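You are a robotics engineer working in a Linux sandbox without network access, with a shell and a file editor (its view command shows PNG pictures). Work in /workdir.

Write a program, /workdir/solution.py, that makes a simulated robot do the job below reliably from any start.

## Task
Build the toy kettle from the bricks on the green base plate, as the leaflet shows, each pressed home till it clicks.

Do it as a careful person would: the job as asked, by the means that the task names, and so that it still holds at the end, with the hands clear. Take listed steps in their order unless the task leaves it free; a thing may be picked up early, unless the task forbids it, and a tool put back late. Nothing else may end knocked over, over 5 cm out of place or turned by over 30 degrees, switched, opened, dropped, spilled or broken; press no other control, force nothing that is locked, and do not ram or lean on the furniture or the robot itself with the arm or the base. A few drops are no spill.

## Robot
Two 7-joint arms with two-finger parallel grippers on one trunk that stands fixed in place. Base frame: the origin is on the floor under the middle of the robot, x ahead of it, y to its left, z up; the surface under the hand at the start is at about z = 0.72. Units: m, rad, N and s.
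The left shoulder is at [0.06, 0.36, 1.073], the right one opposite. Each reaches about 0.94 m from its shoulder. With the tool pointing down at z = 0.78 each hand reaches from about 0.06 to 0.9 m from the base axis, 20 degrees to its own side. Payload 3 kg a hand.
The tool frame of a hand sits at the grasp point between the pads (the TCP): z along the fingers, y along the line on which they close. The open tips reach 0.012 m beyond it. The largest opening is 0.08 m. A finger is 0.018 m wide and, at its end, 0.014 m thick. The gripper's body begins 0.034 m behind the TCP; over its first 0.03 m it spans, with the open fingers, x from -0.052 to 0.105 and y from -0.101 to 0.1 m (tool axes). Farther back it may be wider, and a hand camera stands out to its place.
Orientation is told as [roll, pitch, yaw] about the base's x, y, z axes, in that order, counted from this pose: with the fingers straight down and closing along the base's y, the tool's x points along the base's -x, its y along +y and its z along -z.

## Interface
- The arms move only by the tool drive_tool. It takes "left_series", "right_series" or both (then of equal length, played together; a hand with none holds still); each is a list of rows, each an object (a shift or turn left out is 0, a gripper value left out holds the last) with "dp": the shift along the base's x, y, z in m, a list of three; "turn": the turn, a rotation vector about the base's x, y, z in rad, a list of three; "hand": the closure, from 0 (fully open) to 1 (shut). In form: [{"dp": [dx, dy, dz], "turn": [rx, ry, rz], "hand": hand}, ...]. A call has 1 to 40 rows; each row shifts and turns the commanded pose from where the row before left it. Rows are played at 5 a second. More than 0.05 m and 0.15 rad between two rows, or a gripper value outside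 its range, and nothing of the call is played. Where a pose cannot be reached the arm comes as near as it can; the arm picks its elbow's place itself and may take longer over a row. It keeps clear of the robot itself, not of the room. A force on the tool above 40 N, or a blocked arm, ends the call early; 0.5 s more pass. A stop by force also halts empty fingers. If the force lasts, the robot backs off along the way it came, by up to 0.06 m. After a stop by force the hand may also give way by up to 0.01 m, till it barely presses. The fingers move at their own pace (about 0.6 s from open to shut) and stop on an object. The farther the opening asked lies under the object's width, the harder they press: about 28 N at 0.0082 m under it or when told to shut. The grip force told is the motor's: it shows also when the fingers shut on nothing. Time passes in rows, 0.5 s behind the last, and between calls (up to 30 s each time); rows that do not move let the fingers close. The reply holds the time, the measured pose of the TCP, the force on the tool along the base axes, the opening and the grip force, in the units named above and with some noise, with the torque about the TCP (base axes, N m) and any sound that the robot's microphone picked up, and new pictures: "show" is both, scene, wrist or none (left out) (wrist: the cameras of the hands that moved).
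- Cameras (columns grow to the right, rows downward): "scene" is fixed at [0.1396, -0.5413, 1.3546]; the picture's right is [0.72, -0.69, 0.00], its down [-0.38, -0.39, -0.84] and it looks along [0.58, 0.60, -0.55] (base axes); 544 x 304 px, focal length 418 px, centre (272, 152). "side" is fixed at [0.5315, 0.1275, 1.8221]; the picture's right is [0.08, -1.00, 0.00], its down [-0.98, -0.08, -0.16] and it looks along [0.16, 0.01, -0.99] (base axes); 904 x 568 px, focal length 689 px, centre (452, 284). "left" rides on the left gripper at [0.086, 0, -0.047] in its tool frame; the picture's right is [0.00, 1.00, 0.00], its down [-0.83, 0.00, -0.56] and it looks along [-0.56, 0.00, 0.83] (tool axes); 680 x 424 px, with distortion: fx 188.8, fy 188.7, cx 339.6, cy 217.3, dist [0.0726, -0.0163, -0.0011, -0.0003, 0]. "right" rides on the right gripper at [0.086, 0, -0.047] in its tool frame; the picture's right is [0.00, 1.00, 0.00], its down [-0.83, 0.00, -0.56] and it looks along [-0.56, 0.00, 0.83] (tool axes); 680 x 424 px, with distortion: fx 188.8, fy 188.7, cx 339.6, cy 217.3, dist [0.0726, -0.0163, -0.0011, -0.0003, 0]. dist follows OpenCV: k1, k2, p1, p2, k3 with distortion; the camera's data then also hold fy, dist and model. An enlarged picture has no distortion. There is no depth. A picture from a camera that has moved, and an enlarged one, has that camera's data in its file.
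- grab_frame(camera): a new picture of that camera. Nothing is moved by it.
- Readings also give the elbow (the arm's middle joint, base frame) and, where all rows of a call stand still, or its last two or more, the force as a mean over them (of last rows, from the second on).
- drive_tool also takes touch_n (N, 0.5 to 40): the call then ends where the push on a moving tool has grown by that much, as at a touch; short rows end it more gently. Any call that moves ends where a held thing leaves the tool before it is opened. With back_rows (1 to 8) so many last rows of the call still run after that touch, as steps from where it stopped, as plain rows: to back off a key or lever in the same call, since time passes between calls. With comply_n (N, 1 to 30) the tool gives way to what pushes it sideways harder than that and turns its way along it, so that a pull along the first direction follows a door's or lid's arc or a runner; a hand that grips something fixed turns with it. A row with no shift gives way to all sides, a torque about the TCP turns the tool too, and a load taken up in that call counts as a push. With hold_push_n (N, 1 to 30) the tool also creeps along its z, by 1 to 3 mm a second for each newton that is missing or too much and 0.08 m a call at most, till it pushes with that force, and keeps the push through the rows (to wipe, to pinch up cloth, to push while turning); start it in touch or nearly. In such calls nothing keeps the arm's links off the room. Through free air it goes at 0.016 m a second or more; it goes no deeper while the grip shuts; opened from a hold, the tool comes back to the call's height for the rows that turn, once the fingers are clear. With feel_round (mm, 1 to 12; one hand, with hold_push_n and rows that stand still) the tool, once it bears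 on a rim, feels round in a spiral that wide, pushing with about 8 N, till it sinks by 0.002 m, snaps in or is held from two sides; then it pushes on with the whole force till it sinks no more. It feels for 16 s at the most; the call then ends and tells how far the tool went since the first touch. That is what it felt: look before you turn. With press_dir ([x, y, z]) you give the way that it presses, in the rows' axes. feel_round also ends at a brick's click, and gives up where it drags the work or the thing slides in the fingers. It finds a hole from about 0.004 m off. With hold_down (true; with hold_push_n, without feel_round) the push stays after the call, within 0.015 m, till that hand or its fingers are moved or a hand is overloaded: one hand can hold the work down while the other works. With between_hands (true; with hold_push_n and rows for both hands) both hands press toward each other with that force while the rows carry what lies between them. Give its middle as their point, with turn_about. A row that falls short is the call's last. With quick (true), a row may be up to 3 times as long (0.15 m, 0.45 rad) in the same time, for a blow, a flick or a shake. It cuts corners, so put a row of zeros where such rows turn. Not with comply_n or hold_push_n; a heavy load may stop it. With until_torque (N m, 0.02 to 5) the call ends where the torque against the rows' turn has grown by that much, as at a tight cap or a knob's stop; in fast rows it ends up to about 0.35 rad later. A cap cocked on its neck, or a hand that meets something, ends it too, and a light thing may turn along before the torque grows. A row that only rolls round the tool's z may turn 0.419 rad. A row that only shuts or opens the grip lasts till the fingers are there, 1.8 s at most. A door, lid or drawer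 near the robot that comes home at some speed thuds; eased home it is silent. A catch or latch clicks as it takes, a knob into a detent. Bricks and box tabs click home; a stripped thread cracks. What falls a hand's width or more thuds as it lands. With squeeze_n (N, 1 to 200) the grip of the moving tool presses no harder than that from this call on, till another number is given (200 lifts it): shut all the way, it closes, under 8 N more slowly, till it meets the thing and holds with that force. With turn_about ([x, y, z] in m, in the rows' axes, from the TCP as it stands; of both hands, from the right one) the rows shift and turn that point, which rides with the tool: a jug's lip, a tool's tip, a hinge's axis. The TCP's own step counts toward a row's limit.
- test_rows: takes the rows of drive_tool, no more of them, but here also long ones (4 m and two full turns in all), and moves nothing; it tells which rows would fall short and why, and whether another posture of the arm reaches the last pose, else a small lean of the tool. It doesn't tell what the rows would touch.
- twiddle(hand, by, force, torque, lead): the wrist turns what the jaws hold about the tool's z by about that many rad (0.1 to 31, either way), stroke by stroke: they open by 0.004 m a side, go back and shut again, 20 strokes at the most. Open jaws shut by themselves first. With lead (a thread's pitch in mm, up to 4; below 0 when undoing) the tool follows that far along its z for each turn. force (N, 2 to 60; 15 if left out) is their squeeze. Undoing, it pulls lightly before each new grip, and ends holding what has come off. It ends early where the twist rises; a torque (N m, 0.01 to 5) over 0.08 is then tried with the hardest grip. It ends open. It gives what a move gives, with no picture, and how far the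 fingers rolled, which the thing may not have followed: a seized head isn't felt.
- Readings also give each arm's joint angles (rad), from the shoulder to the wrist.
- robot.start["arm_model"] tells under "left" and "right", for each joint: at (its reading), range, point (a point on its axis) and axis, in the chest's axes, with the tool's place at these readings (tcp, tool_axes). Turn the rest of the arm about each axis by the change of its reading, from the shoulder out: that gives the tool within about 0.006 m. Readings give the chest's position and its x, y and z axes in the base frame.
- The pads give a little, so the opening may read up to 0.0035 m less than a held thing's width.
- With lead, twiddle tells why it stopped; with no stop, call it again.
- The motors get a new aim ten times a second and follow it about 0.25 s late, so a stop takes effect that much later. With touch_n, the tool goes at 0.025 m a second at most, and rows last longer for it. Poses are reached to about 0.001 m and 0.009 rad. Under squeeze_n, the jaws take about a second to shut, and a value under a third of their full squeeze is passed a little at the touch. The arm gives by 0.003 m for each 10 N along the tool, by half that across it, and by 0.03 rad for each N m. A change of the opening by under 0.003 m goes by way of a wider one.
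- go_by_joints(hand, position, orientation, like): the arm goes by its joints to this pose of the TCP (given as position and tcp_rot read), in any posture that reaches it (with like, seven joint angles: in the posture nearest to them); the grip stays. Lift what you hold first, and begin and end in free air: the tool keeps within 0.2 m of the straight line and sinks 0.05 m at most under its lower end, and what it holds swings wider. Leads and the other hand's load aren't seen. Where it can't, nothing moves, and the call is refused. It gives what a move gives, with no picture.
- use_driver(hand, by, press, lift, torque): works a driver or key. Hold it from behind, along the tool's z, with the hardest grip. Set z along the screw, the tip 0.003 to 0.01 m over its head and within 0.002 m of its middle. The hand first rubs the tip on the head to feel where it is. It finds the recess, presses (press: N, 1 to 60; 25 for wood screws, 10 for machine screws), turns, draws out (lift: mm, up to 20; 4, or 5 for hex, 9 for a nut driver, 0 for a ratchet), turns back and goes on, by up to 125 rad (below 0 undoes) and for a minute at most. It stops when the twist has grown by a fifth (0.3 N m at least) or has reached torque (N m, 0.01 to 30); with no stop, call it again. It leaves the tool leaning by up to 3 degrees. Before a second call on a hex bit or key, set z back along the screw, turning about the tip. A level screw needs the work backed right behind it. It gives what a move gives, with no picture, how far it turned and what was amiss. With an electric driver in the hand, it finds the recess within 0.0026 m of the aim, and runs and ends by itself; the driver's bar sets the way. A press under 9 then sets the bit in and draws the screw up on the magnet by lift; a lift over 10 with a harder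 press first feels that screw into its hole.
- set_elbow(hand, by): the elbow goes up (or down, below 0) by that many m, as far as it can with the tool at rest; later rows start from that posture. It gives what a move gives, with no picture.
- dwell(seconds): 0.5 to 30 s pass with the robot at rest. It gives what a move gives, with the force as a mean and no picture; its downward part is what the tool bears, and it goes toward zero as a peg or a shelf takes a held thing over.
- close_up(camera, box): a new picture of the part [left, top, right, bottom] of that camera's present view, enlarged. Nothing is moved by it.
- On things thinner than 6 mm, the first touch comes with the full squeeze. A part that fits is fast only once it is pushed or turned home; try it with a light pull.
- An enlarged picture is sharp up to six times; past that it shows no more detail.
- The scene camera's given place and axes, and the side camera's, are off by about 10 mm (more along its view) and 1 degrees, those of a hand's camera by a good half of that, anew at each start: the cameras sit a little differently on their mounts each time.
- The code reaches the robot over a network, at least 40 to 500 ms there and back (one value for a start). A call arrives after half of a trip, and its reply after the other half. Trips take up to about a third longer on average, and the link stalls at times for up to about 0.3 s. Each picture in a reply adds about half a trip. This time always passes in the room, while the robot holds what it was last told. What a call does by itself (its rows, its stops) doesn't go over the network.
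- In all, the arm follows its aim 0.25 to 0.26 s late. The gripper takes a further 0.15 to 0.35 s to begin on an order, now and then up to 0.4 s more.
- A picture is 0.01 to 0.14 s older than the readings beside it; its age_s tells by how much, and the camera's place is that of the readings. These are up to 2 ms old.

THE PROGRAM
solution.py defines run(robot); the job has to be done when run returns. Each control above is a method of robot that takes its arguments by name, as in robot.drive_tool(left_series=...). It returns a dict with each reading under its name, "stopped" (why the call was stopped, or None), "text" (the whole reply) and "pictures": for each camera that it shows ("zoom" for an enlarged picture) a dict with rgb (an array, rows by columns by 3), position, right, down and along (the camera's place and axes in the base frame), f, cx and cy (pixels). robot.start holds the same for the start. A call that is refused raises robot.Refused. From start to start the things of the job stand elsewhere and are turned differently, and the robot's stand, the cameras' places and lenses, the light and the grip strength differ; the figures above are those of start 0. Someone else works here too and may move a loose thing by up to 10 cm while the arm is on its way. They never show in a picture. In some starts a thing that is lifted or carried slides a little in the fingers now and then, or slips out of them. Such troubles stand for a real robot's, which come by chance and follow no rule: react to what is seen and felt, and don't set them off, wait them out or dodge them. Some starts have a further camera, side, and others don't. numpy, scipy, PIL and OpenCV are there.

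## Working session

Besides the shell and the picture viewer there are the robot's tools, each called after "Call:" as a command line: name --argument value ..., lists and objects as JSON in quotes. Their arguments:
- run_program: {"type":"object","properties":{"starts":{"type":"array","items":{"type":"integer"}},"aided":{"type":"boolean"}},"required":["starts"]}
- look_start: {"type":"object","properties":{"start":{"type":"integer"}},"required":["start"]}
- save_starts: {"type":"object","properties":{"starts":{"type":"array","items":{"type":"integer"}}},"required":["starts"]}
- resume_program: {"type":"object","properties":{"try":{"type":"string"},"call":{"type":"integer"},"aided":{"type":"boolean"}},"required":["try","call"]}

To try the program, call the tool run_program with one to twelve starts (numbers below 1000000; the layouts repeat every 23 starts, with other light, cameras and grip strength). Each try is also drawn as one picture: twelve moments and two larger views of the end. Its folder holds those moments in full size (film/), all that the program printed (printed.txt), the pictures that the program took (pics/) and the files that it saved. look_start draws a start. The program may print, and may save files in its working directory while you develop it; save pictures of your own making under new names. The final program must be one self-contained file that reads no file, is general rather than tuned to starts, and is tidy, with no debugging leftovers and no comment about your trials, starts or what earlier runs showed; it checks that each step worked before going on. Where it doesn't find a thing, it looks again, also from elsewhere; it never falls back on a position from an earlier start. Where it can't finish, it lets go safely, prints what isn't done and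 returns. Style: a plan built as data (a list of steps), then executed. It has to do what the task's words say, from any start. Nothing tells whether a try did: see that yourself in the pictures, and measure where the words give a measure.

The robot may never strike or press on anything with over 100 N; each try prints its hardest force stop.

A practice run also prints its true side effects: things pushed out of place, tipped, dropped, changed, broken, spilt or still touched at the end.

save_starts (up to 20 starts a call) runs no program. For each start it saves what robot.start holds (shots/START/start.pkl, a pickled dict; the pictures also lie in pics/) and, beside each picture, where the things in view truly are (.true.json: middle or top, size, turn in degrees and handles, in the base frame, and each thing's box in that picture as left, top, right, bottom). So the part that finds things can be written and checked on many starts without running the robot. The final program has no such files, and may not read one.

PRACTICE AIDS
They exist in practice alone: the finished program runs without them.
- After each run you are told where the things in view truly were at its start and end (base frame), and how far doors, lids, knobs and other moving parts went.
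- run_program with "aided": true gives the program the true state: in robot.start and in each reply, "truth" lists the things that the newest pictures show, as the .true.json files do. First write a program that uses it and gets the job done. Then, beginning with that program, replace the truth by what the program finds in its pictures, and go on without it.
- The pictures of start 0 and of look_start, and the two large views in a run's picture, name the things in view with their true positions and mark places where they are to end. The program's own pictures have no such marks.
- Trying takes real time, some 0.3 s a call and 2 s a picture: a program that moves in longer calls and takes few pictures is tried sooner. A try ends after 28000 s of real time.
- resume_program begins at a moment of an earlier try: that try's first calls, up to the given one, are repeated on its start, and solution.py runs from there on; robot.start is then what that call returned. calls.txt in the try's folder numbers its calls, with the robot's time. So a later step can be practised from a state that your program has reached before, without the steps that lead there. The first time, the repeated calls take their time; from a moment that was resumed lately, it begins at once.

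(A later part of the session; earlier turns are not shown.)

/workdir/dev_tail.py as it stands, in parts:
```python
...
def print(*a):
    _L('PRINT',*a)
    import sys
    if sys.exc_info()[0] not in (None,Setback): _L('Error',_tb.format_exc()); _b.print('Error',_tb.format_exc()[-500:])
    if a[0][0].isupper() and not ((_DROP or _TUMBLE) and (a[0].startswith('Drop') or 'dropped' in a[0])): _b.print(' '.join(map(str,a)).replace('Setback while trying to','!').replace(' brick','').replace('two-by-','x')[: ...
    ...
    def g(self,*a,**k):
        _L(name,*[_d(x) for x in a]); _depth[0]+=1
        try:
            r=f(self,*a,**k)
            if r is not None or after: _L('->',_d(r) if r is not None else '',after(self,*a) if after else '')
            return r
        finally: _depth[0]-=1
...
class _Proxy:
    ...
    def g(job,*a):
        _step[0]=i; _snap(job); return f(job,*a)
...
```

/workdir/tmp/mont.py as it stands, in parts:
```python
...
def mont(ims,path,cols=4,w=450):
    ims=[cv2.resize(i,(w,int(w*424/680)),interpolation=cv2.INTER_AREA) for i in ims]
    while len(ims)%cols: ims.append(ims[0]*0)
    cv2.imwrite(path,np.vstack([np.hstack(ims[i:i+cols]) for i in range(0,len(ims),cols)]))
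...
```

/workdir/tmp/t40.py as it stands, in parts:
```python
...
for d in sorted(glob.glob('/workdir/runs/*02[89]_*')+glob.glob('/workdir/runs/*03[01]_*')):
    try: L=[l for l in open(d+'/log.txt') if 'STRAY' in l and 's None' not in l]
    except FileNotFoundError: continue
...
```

```bash
cd /workdir && grep -H "leant\|was blocked" runs/*/log.txt | cut -c1-260 | sed 's/runs\///; s/\/log.txt//' | awk '{k=$1; c[k]++; if(c[k]<3) print}'; python - <<'P'
import re,glob
for d in sorted(glob.glob('/workdir/runs/*03[013]_*')):
    try: L=open(d+'/log.txt').read().splitlines()
    except: continue
    rows=[]
    for l in L:
        m=re.search(r'#(\d+) +\. l \d+ .*?\[([-\d. ]+)\] err.* el([-\d.]+)/([-\d.]+)',l)
        if m: rows.append((float(m[3]),float(m[4]),m[1],m[2]))
    rows.sort(reverse=True); print(d[-13:],rows[:2])
P
```

```text
012_start1:go left [0.743 0.408 0.82 ] err mm [-4.6 -2.1 -2.1] rot [-0.013  0.016  0.056] F [-0.5, 0.0, 0.1] ['the left forearm leant on something, up to 11 N']
014_start0: 220.9 #110   . l 11  [807.4 365.5 770.5] err [ 11.56 -24.89  -0.1 ] [ 0.17 -0.05  1.63] F [-0.3, 0.9, 0.6] o31.2  the left forearm leant on something, up to 61 N stops so far: 1 stopped in row 10 (left hand): the arm was blocked (forea
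014_start0: 222.5 #111  . l 2  [806.1 364.5 769.5] err [-1.3 -1.  -1. ] [-0.   -0.   -0.11] F [0.4, 0.3, -0.3] o41.5  the left forearm leant on something, up to 15 N stops so far: 1
015_start0: 221.8 #114   . l 12  [771.6 335.5 771.5] err [ 35.63 -39.57   0.4 ] [-0.54 -0.55  2.87] F [0.8, 0.0, -0.2] o30.9 el[0.35 0.44 1.19] q[-0.38  0.95  0.45  1.57 -0.26  0.61 -1.04]  the left forearm leant on something, up to 60 N stops so 
017_start0:  91.5 #47 . l 7  [500.1 339.1 969. ] err [ 0.1  -0.9  -0.67] [-0.  -0.4 -0.4] F [-0.7, -0.1, -0.1] o80.0 el0.44/0.65  the left forearm leant on something, up to 33 N stopped in row 7 (left hand): the arm was blocked (forearm on somethi
017_start0:  98.4 #50 . l 7  [499.3 337.7 968.5] err [-0.7  -2.3  -1.17] [ 0.23 -0.63  0.  ] F [0.2, 0.5, 0.3] o80.0 el0.44/0.64  the left forearm leant on something, up to 37 N stopped in row 7 (left hand): the arm was blocked (forearm on somethi
026_start57: 224.7 #117  . l 15  [808.7 477.7 771.5] err [ 0.74 -2.39 -0.1 ] [-0.13 -0.14 -0.12] F [0.2, 0.6, 0.7] o30.8 el0.44/0.34  the left forearm leant on something, up to 14 N
026_start57: 228.9 #119  . l 13 {'touch_n': 3.0} [808.6 480.2 737.8] err [0.64 0.11 4.2 ] [ 0.15 -0.07  0.15] F [0.0, 0.4, 0.4] o30.8 el0.44/0.30  the left forearm leant on something, up to 11 N stopped in row 13 (left hand): TOUCH; the commanded 
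027_start73: 261.1 #136  . l 17  [815.  478.5 776.8] err [ 18.56 -31.5    7.01] [ 0.25 -0.08 -1.27] F [0.9, 0.2, 0.2] o30.9 el0.44/0.18  the left forearm leant on something, up to 66 N stopped in row 13 (left hand): the arm was blocked (forearm on
027_start73: 262.1 #137  . l 5  [813.3 478.1 776.6] err [ -1.7  -0.4 -55.2] [-0.05  0.06  0.09] F [-0.9, 0.9, -0.6] o30.9 el0.44/0.18  the left forearm leant on something, up to 26 N stopped in row 2 (left hand): the arm was blocked (forearm on so
027_start74:1386.3 #798   . l 19  [662.  388.1 736.4] err [  8.    -1.9  -36.28] [ 1.58 64.22 -0.28] F [-0.9, 0.3, -0.7] o31.0 el0.45/0.42  the left forearm leant on something, up to 47 N stops so far: 2, the hardest at 40 N stopped in row 1 (left
027_start74:1387.2 #799  . l 5  [661.3 389.  740.5] err [ -0.7   0.9 -50.9] [ 0.11 -0.   -0.04] F [0.5, -0.3, 0.5] o31.0 el0.44/0.40  the left forearm leant on something, up to 16 N stops so far: 3, the hardest at 40 N stopped in row 2 (left hand)
027_start74:1496.7 #865   . l 19  [644.2 377.5 739.4] err [ 14.21 -12.5  -33.55] [ 1.69 63.46 -1.65] F [-0.5, 0.0, -0.4] o31.0 el0.44/0.37  the left forearm leant on something, up to 104 N hardest press of base, trunk or arm so far: 85 N stops so 
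027_start74:1790.3 #1051   . l 19  [638.1 381.9 736.3] err [  8.04  -8.1  -36.37] [ 1.57 64.1  -0.69] F [-1.4, 1.9, 0.8] o31.2 el0.44/0.39  the left forearm leant on something, up to 57 N hardest press of base, trunk or arm so far: 85 N stops so f
027_start74:1791.3 #1052  . l 5  [638.5 382.7 742.3] err [  0.4   0.8 -49. ] [-0.06 -0.11  0.02] F [-0.2, 0.9, -1.2] o31.2 el0.45/0.39  the left forearm leant on something, up to 25 N hardest press of base, trunk or arm so far: 85 N stops so far: 
027_start74:1792.9 #1053  . l 5  [637.7 382.  798.5] err [-0.8 -0.7  1.2] [ 0.    0.11 -0.  ] F [0.5, 0.6, 0.4] o31.2 el0.44/0.37  the left forearm leant on something, up to 12 N hardest press of base, trunk or arm so far: 85 N stops so far: 6, th
027_start74:2082.6 #1232   . l 19  [639.7 367.5 735.5] err [  9.23  -7.5  -37.07] [ 1.04 63.59 -0.27] F [-0.1, -0.5, -0.9] o30.9 el0.44/0.39  the left forearm leant on something, up to 58 N hardest press of base, trunk or arm so far: 85 N stops so
027_start74:2085.2 #1234  . l 14  [639.5 364.4 791.8] err [  9.03 -10.6   19.23] [ 1.53 63.7  -0.52] F [0.3, -0.6, 0.1] o31.1 el0.45/0.43  the left forearm leant on something, up to 41 N hardest press of base, trunk or arm so far: 85 N stops so fa
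027_start74:2087.0 #1235 . l 19 {'touch_n': 3.0} [641.3 364.6 779.3] err [ 1.8   0.2  59.81] [-0.   -0.23  0.06] F [0.0, -0.7, -0.6] o31.1 el0.45/0.43  the left forearm leant on something, up to 35 N hardest press of base, trunk or arm so far: 85 
027_start74:2088.3 #1236 . l 2  [641.  364.4 778.3] err [-0.3 -0.2 -1. ] [ 0.05 -0.06 -0.13] F [0.4, 0.7, -1.2] o41.0 el0.45/0.43  the left forearm leant on something, up to 26 N hardest press of base, trunk or arm so far: 85 N stops so far: 9, th
027_start74:2089.7 #1237 . l 4  [641.1 366.3 832.4] err [-0.2  1.7 -1.9] [-0.05  0.06  0.13] F [1.2, -0.2, 0.3] o41.0 el0.44/0.41  the left forearm leant on something, up to 30 N hardest press of base, trunk or arm so far: 85 N stops so far: 9, th
029_start60: 768.3 #414  . l 31  [734.8 372.2 894.9] err [-0.63 -1.85  7.61] [12.72  0.06 -3.56] F [-0.8, -0.7, -0.9] o41.7 el0.45/0.59  the left forearm leant on something, up to 46 N stops so far: 2, the hardest at 40 N stopped in row 27 (left h
029_start60: 769.2 #415   . l 1  [736.4 371.  897. ] err [ 1.6 -1.2  2.1] [ 0.04 -0.03 -0.36] F [0.2, -0.8, -0.1] o41.7 el0.44/0.59  the left forearm leant on something, up to 20 N stops so far: 2, the hardest at 40 N
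029_start60:1017.3 #559  . l 15  [720.4 455.1 885. ] err [-1.01 -3.65 -2.4 ] [ 2.66 -1.42 -0.38] F [-0.2, 0.2, -0.5] o41.4 el0.44/0.31  the left forearm leant on something, up to 21 N stops so far: 4, the hardest at 40 N stopped in row 14 (left ha
033_start110: 162.7 #100  . l 10  [813.6 433.6 772.4] err [  3.28 -16.4    1.3 ] [ 0.09 -0.5   0.16] F [0.1, 0.3, 0.3] o30.9 el0.43/0.18  the left forearm leant on something, up to 50 N stopped in row 10 (left hand): the arm was blocked (forearm o
s/030_start88 [(0.38, -0.05, '86', '930.4 413.8 762.1'), (0.38, -0.07, '84', '930.5 415.8 791.3')]
s/030_start89 [(0.43, 0.2, '139', '759.1 427.8 879.2'), (0.43, 0.2, '138', '758.7 429.2 856. ')]
s/030_start90 [(0.36, -0.23, '88', '856.1 454.  736.9'), (0.36, -0.24, '89', '856.4 453.6 737.3')]
s/030_start91 [(0.4, 0.07, '88', '788.9 420.6 862.3'), (0.37, 0.37, '167', '927.2 383.5 755.3')]
s/030_start92 [(0.35, 0.42, '4', '680.2 300.1 970.5'), (0.35, 0.41, '2', '679.5 300.5 969.5')]
s/030_start93 [(0.36, 0.04, '155', '745.5 423.1 789.3'), (0.36, 0.03, '157', '745.  422.5 761.4')]
s/030_start94 [(0.37, 0.41, '116', '926.4 322.9 765.5'), (0.37, 0.38, '114', '928.7 322.6 791.2')]
s/030_start95 [(0.36, -0.4, '173', '877.3 428.3 734.8'), (0.36, -0.4, '172', '877.3 428.2 734.8')]
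s/030_start96 [(0.4, -0.16, '113', '885.9 470.6 762.7'), (0.4, -0.17, '115', '886.8 469.7 735.4')]
s/030_start97 [(0.44, 0.23, '174', '786.  433.9 878.2'), (0.44, 0.2, '172', '786.9 436.6 789.8')]
s/030_start98 [(0.37, -0.03, '232', '809.1 465.4 734.4'), (0.37, -0.03, '230', '809.8 463.9 762.4')]
/031_start100 [(0.39, 0.01, '109', '797.8 435.  790.6'), (0.39, -0.0, '108', '798.1 435.4 735.8')]
/031_start101 [(0.38, -0.39, '300', '838.6 483.5 734.2'), (0.38, -0.39, '299', '838.6 483.8 734.1')]
/031_start102 [(0.37, -0.03, '107', '859.7 460.4 735.3'), (0.37, -0.04, '108', '859.5 460.1 735. ')]
/031_start103 [(0.35, 0.42, '4', '680.1 299.7 970.6'), (0.35, 0.41, '2', '679.1 300.8 970.5')]
/031_start104 [(0.35, 0.41, '4', '679.3 300.7 970.1'), (0.34, 0.4, '2', '682.3 297.1 970. ')]
/031_start105 [(0.35, 0.41, '4', '680.1 300.4 970.2'), (0.35, 0.41, '2', '681.4 300.1 970.4')]
/031_start106 [(0.37, 0.08, '147', '766.5 432.1 789.5'), (0.37, 0.07, '151', '768.  430.6 734.6')]
/031_start107 [(0.35, 0.44, '4', '680.5 299.9 970.6'), (0.35, 0.44, '2', '680.3 298.6 968.9')]
/031_start108 [(0.39, -0.05, '470', '711.6 442.5 863.7'), (0.37, -0.05, '468', '638.2 459.2 862. ')]
/031_start109 [(0.35, 0.43, '4', '680.1 300.  970.2'), (0.35, 0.43, '2', '681.6 299.5 971. ')]
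/031_start114 [(0.4, 0.27, '223', '933.7 379.5 792.5'), (0.39, 0.28, '225', '933.5 381.8 764.4')]
s/031_start99 [(0.37, -0.41, '87', '844.3 444.7 736.3'), (0.37, -0.41, '86', '844.2 444.9 736.2')]
/033_start110 [(0.44, 0.23, '101', '813.4 432.8 827.6'), (0.43, 0.18, '100', '813.6 433.6 772.4')]
/033_start120 [(0.44, 0.13, '117', '808.2 465.5 736.8'), (0.44, 0.13, '116', '808.2 465.5 736.8')]
```

```bash
cd /workdir && ls shots | head -30; ls runs/033_start110/film runs/032_start110/film; cat runs/032_start110/pics/000_side.json | head -50
```

```text
0
1
10
11
12
13
14
15
16
17
18
19
2
20
21
22
23
24
25
26
27
3
4
5
6
7
8
9
runs/032_start110/film:
00_0s.png
01_19s.png
02_32s.png
03_53s.png
04_64s.png
05_82s.png
06_94s.png
07_117s.png
08_132s.png
09_158s.png
10_180s.png
11_204s.png

runs/033_start110/film:
00_0s.png
01_28s.png
02_53s.png
03_90s.png
04_119s.png
05_149s.png
06_197s.png
07_249s.png
08_314s.png
09_436s.png
10_546s.png
11_649s.png
{"position": [0.5025, 0.2816, 1.7358], "right": [-0.5237, -0.8519, 0.0], "down": [-0.8066, 0.4959, -0.3216], "along": [0.274, -0.1684, -0.9469], "f": 780.3, "cx": 452.0, "cy": 284.0, "age_s": 0.074}# notes (dev only)
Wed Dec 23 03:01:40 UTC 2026 v6 = final build; run 032 on 110-113,115-122
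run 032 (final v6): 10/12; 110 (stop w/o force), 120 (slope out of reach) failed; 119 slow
```

```bash
cd /workdir && ls runs/032_start120/pics | grep png | tr '\n' ' '; echo; sed -n 60,135p runs/032_start120/calls.txt | tr '\n' ';'; cat tmp/mont.py
```

```text
000_left.png 000_right.png 000_scene.png 000_side.png 003_zoom.png 008_zoom.png 011_zoom.png 013_zoom.png 016_zoom.png 018_zoom.png 025_zoom.png 027_zoom.png 030_zoom.png 036_zoom.png 040_zoom.png 043_zoom.png 044_zoom.png 045_zoom.png 046_zoom.png 047_zoom.png 048_zoom.png 050_zoom.png 051_zoom.png 052_zoom.png 056_zoom.png 057_zoom.png 058_zoom.png 061_zoom.png 067_zoom.png 072_zoom.png 077_zoom.png 083_zoom.png 088_zoom.png 092_zoom.png 098_zoom.png 103_zoom.png 107_zoom.png 112_zoom.png 117_zoom.png 122_zoom.png 129_zoom.png 130_zoom.png 135_zoom.png 136_zoom.png 141_zoom.png 148_zoom.png 149_zoom.png 151_zoom.png 157_zoom.png 158_zoom.png 160_zoom.png 166_zoom.png 167_zoom.png 173_zoom.png 174_zoom.png 180_zoom.png 190_zoom.png 192_zoom.png 198_zoom.png 199_zoom.png 201_zoom.png 207_zoom.png 208_zoom.png 214_zoom.png 221_zoom.png 224_zoom.png 229_zoom.png 230_zoom.png 232_zoom.png 240_zoom.png 242_zoom.png 247_zoom.png 248_zoom.png 251_zoom.png 260_zoom.png 263_zoom.png 268_zoom.png 269_zoom.png 271_zoom.png 281_zoom.png 283_zoom.png 288_zoom.png 289_zoom.png 292_zoom.png 300_zoom.png 302_zoom.png 303_zoom.png 305_zoom.png 306_zoom.png 309_zoom.png 310_zoom.png 312_zoom.png 313_zoom.png 315_zoom.png 316_zoom.png 318_zoom.png 319_zoom.png 321_zoom.png 322_zoom.png 
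60 99.4 s drive_tool;61 105.2 s drive_tool;62 105.2 s close_up;63 107.6 s drive_tool;64 109.6 s drive_tool;65 111.5 s drive_tool;66 113.5 s drive_tool;67 113.6 s close_up;68 116.9 s drive_tool;69 118.1 s drive_tool;70 119.5 s drive_tool;71 119.5 s close_up;72 126.7 s drive_tool;73 129.5 s drive_tool;74 129.5 s close_up;75 131.1 s drive_tool;76 133.0 s drive_tool;77 134.4 s drive_tool;78 137.2 s drive_tool;79 137.2 s close_up;80 140.9 s drive_tool;81 142.1 s drive_tool;82 143.5 s drive_tool;83 143.5 s close_up;84 147.0 s drive_tool;85 150.6 s drive_tool;86 150.7 s close_up;87 152.8 s drive_tool;88 154.7 s drive_tool;89 156.1 s drive_tool;90 158.5 s drive_tool;91 158.6 s close_up;92 162.3 s drive_tool;93 163.7 s drive_tool;94 165.1 s drive_tool;95 165.1 s close_up;96 167.6 s drive_tool;97 169.0 s go_by_joints;98 173.8 s drive_tool;99 173.8 s close_up;100 175.6 s drive_tool;101 176.9 s drive_tool;102 178.3 s drive_tool;103 179.7 s go_by_joints;104 184.7 s drive_tool;105 184.8 s close_up;106 185.3 s close_up;107 187.0 s drive_tool;108 188.3 s go_by_joints;109 191.9 s drive_tool;110 192.0 s close_up;111 193.2 s close_up;112 194.5 s drive_tool;113 195.7 s go_by_joints;114 198.1 s drive_tool;115 198.1 s close_up;116 200.1 s drive_tool;117 201.9 s drive_tool;118 205.3 s drive_tool;119 206.7 s drive_tool;120 210.4 s drive_tool;121 210.5 s close_up;122 211.1 s close_up;123 214.4 s drive_tool;124 214.5 s close_up;125 216.3 s drive_tool;126 218.2 s drive_tool;127 220.1 s drive_tool;128 224.7 s drive_tool;129 224.8 s close_up;130 224.9 s close_up;131 226.4 s drive_tool;132 226.5 s close_up;133 227.8 s drive_tool;134 234.2 s drive_tool;135 235.4 s drive_tool;import pickle,sys,cv2,numpy as np
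def mont(ims,path,cols=4,w=450):
    ims=[cv2.resize(i,(w,int(w*424/680)),interpolation=cv2.INTER_AREA) for i in ims]
    while len(ims)%cols: ims.append(ims[0]*0)
    cv2.imwrite(path,np.vstack([np.hstack(ims[i:i+cols]) for i in range(0,len(ims),cols)]))
if __name__=='__main__':
    d=pickle.load(open(sys.argv[1]+'/data.pkl','rb'))
    mont([x['pic']['rgb'][:,:,::-1] for x in d],'tmp/g.png',4,420)
```

View /workdir/runs/032_start120/film.png

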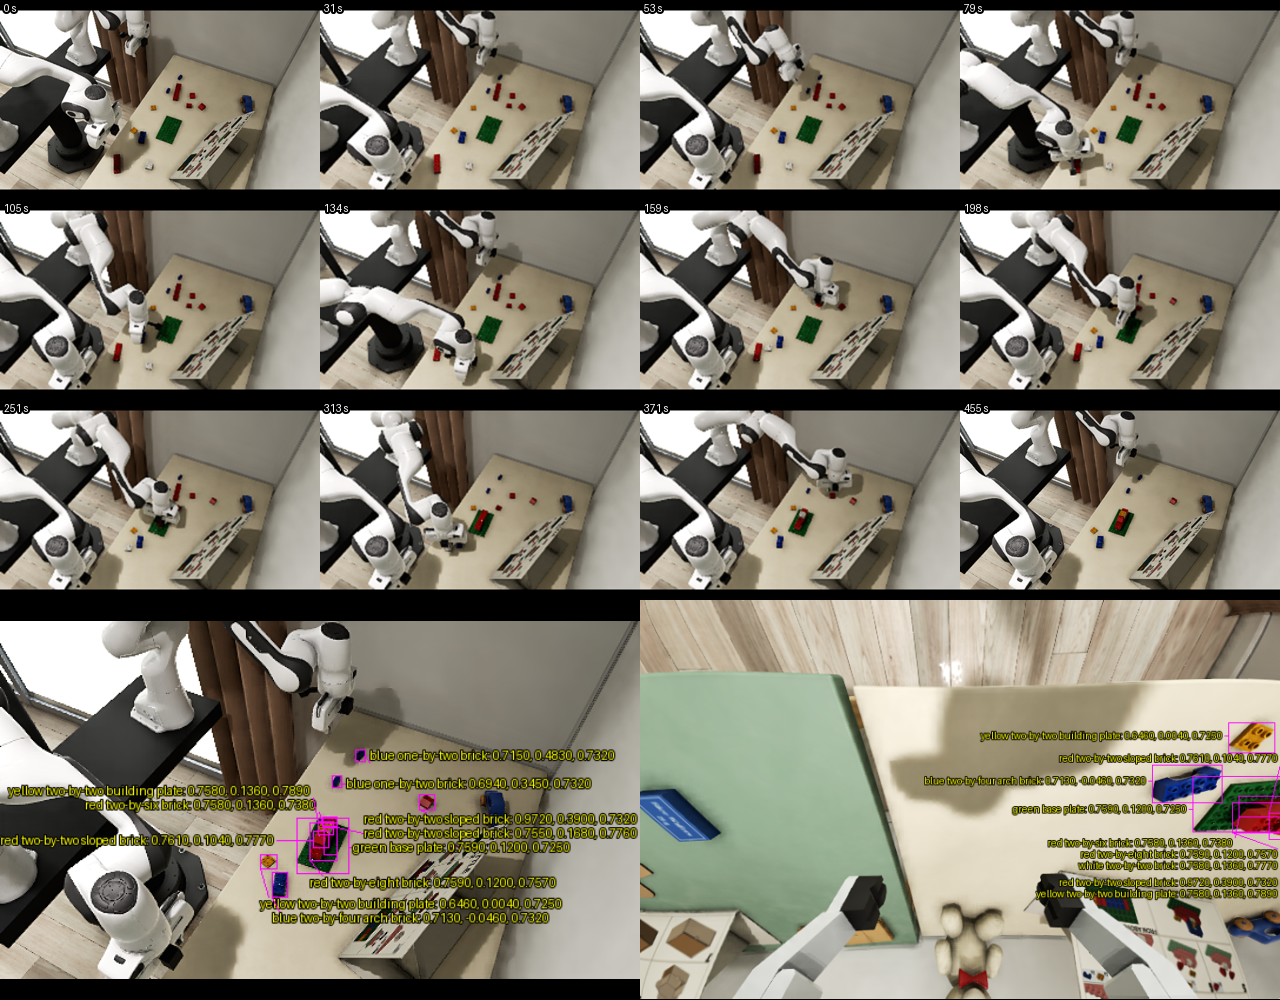

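```bash
cd /workdir && cat > tmp/pp.py <<'P'
import sys,glob,cv2,re
sys.path.insert(0,'/workdir/tmp'); from mont import mont
d=sorted(glob.glob(f'/workdir/runs/*{sys.argv[1]}*'))[-1]; a,b=map(float,sys.argv[2:4])
calls=[l.split() for l in open(d+'/calls.txt') if 'close_up' in l]; pics=sorted(glob.glob(d+'/pics/*_zoom.png'),key=lambda p:int(p.split('/')[-1].split('_')[0]))
print(len(calls),len(pics)); ims=[]
for c,p in zip(calls,pics):
    if a<=float(c[1])<=b:
        im=cv2.imread(p); cv2.putText(im,f'#{c[0]} {c[1]}s {p.split("/")[-1][:-9]}',(5,25),0,.8,(255,0,0),2); ims.append(im)
ims=ims[::int(sys.argv[4]) if len(sys.argv)>4 else 1]; print(len(ims))
mont(ims,'/workdir/tmp/g.png',3 if len(ims)<=12 else 4,440 if len(ims)<=12 else 340)
P
python tmp/pp.py 032_start120 145 193
```

```text
95 95
7
```

View /workdir/tmp/g.png

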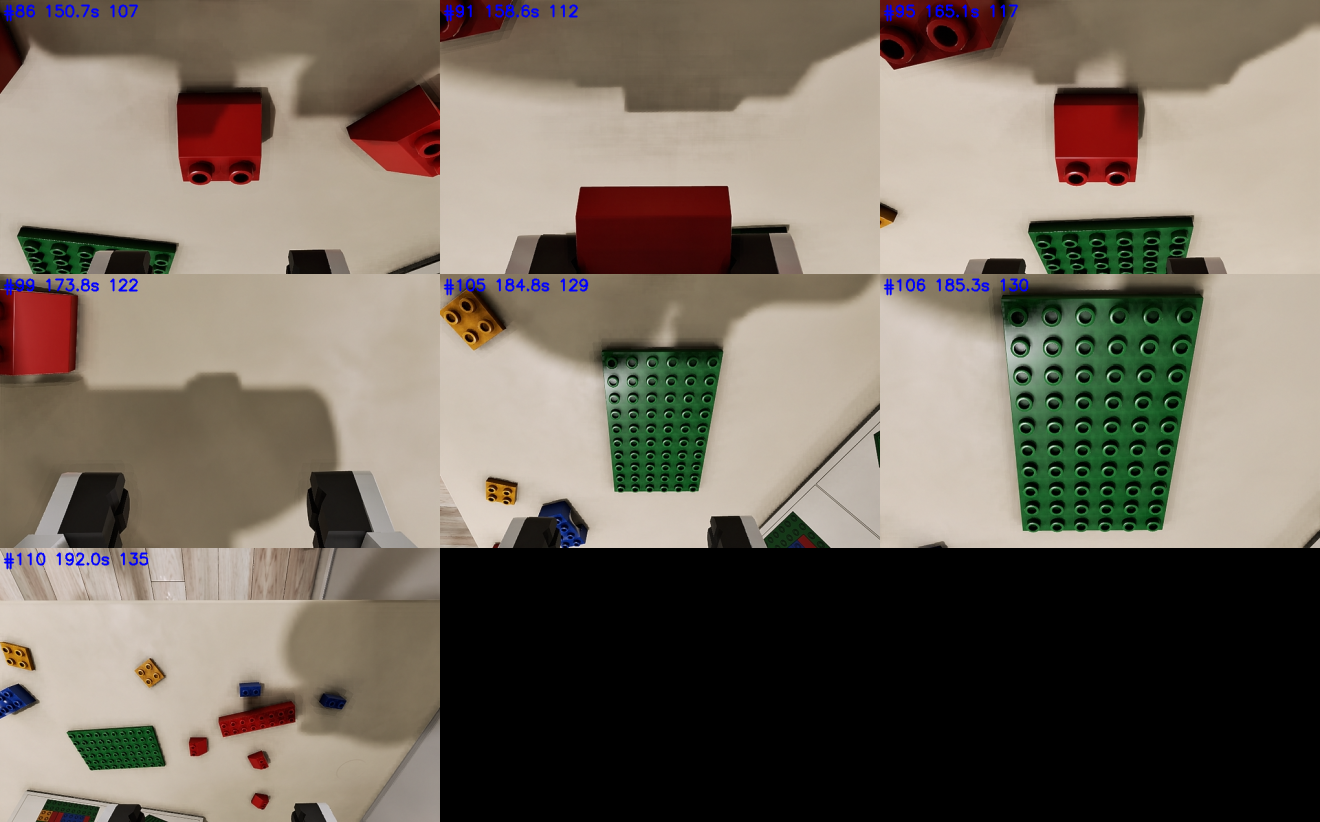

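View /workdir/runs/032_start119/film.png

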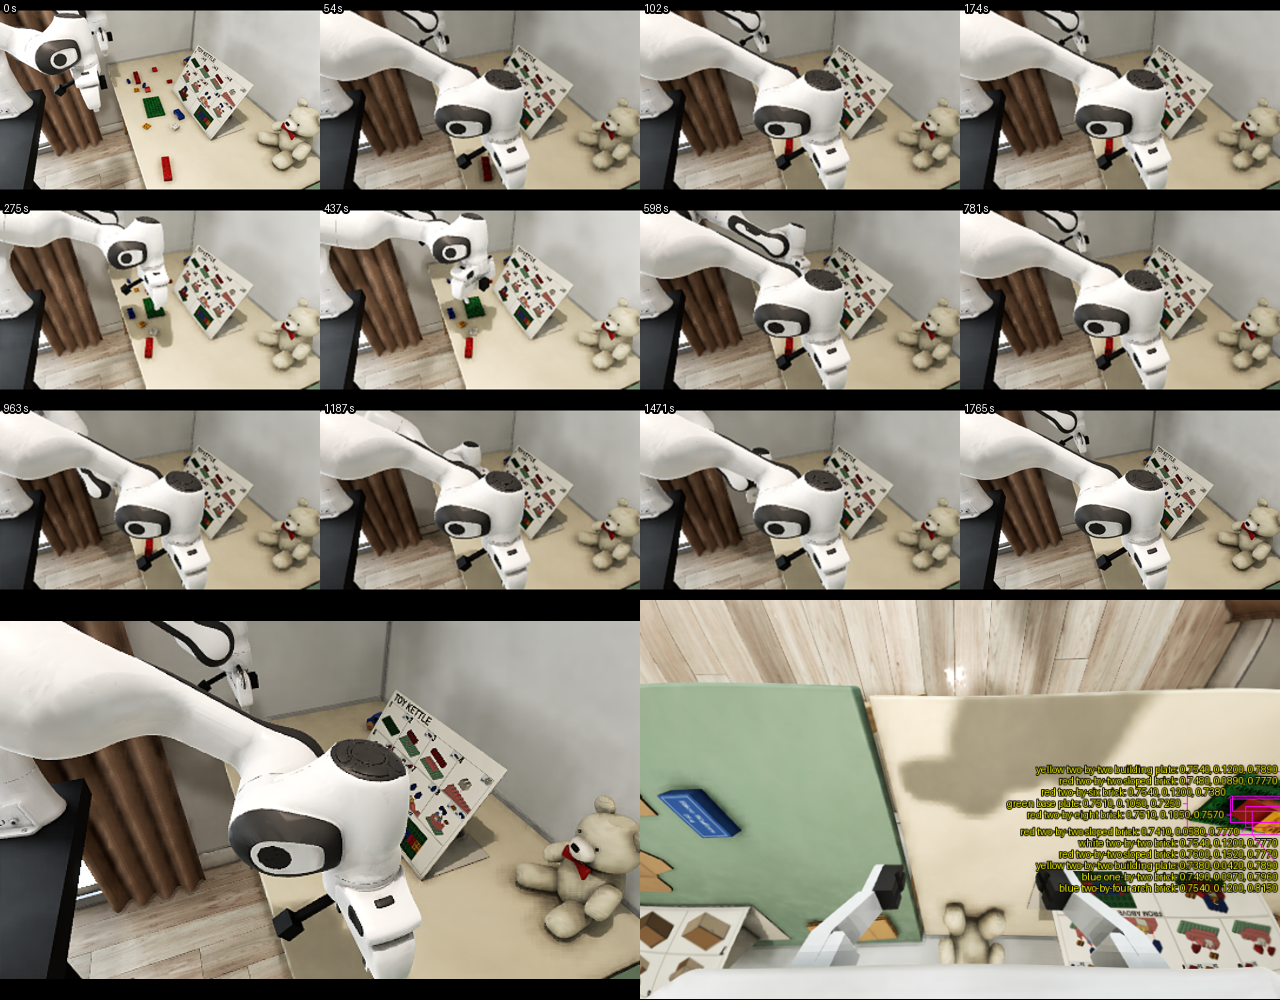

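```bash
cd /workdir && python tmp/pp.py 032_start119 45 100
```

```text
510 510
18
```

View /workdir/tmp/g.png

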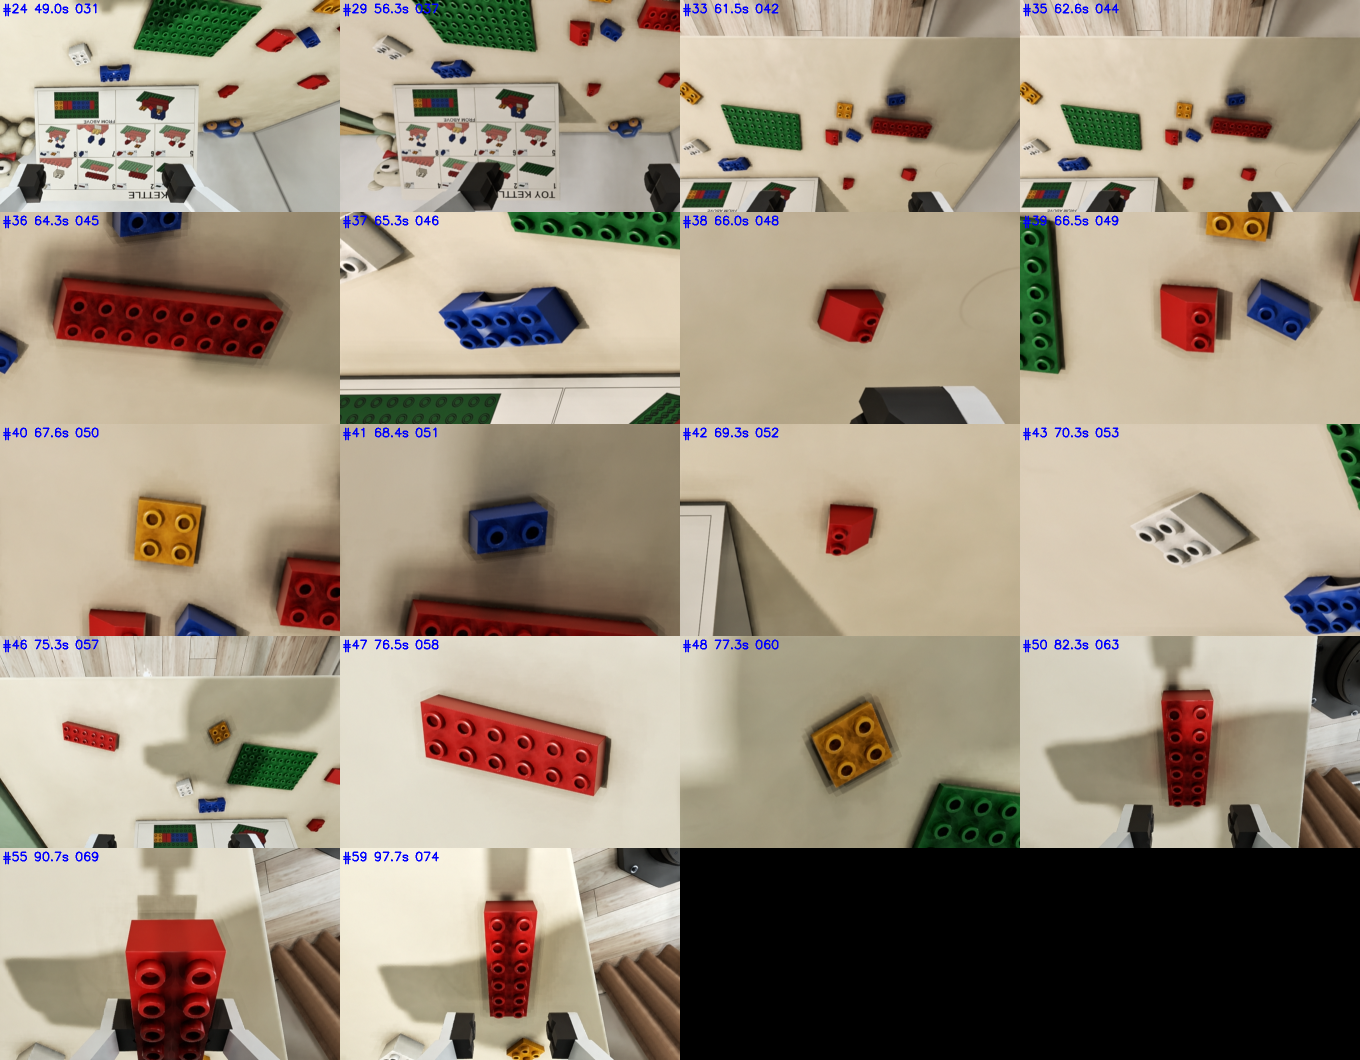

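```bash
cd /workdir && python tmp/pp.py 032_start119 130 262
```

```text
510 510
28
```

View /workdir/tmp/g.png

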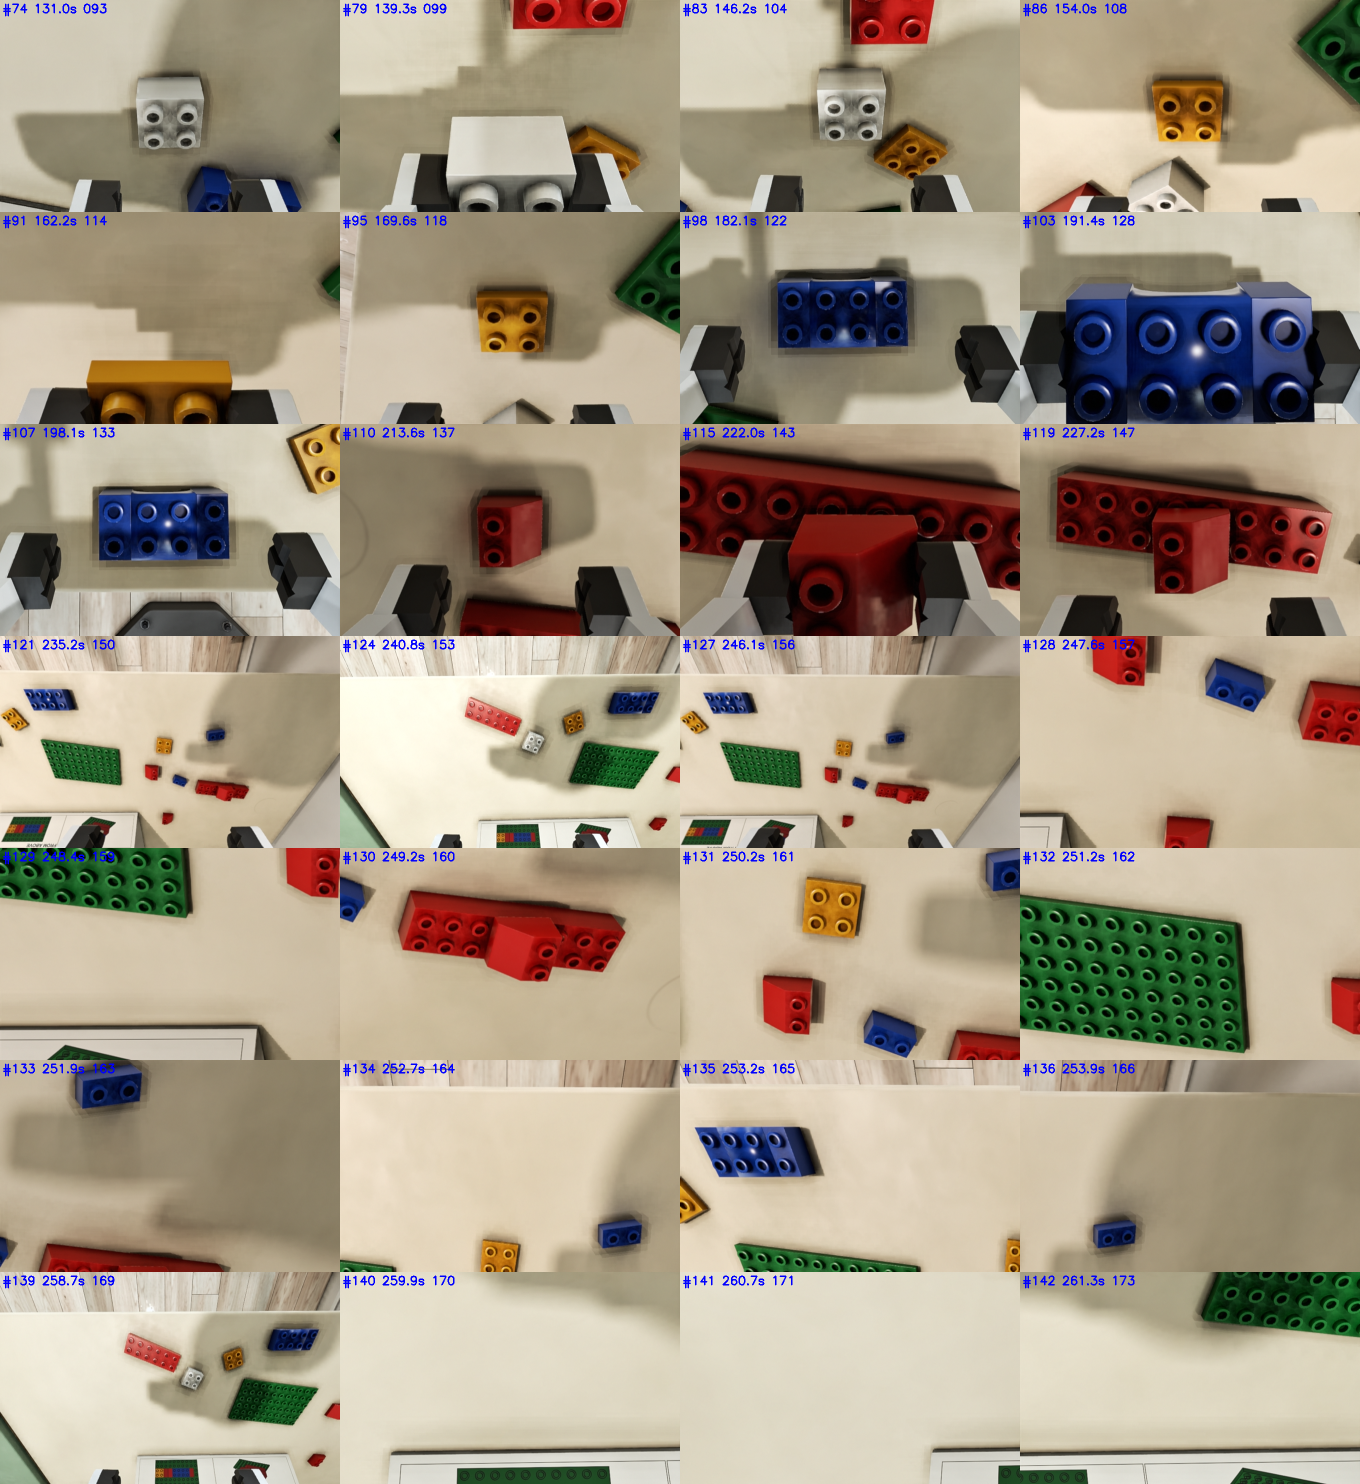

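```bash
cd /workdir && python tmp/pp.py 032_start119 1420 1600
```

```text
510 510
30
```

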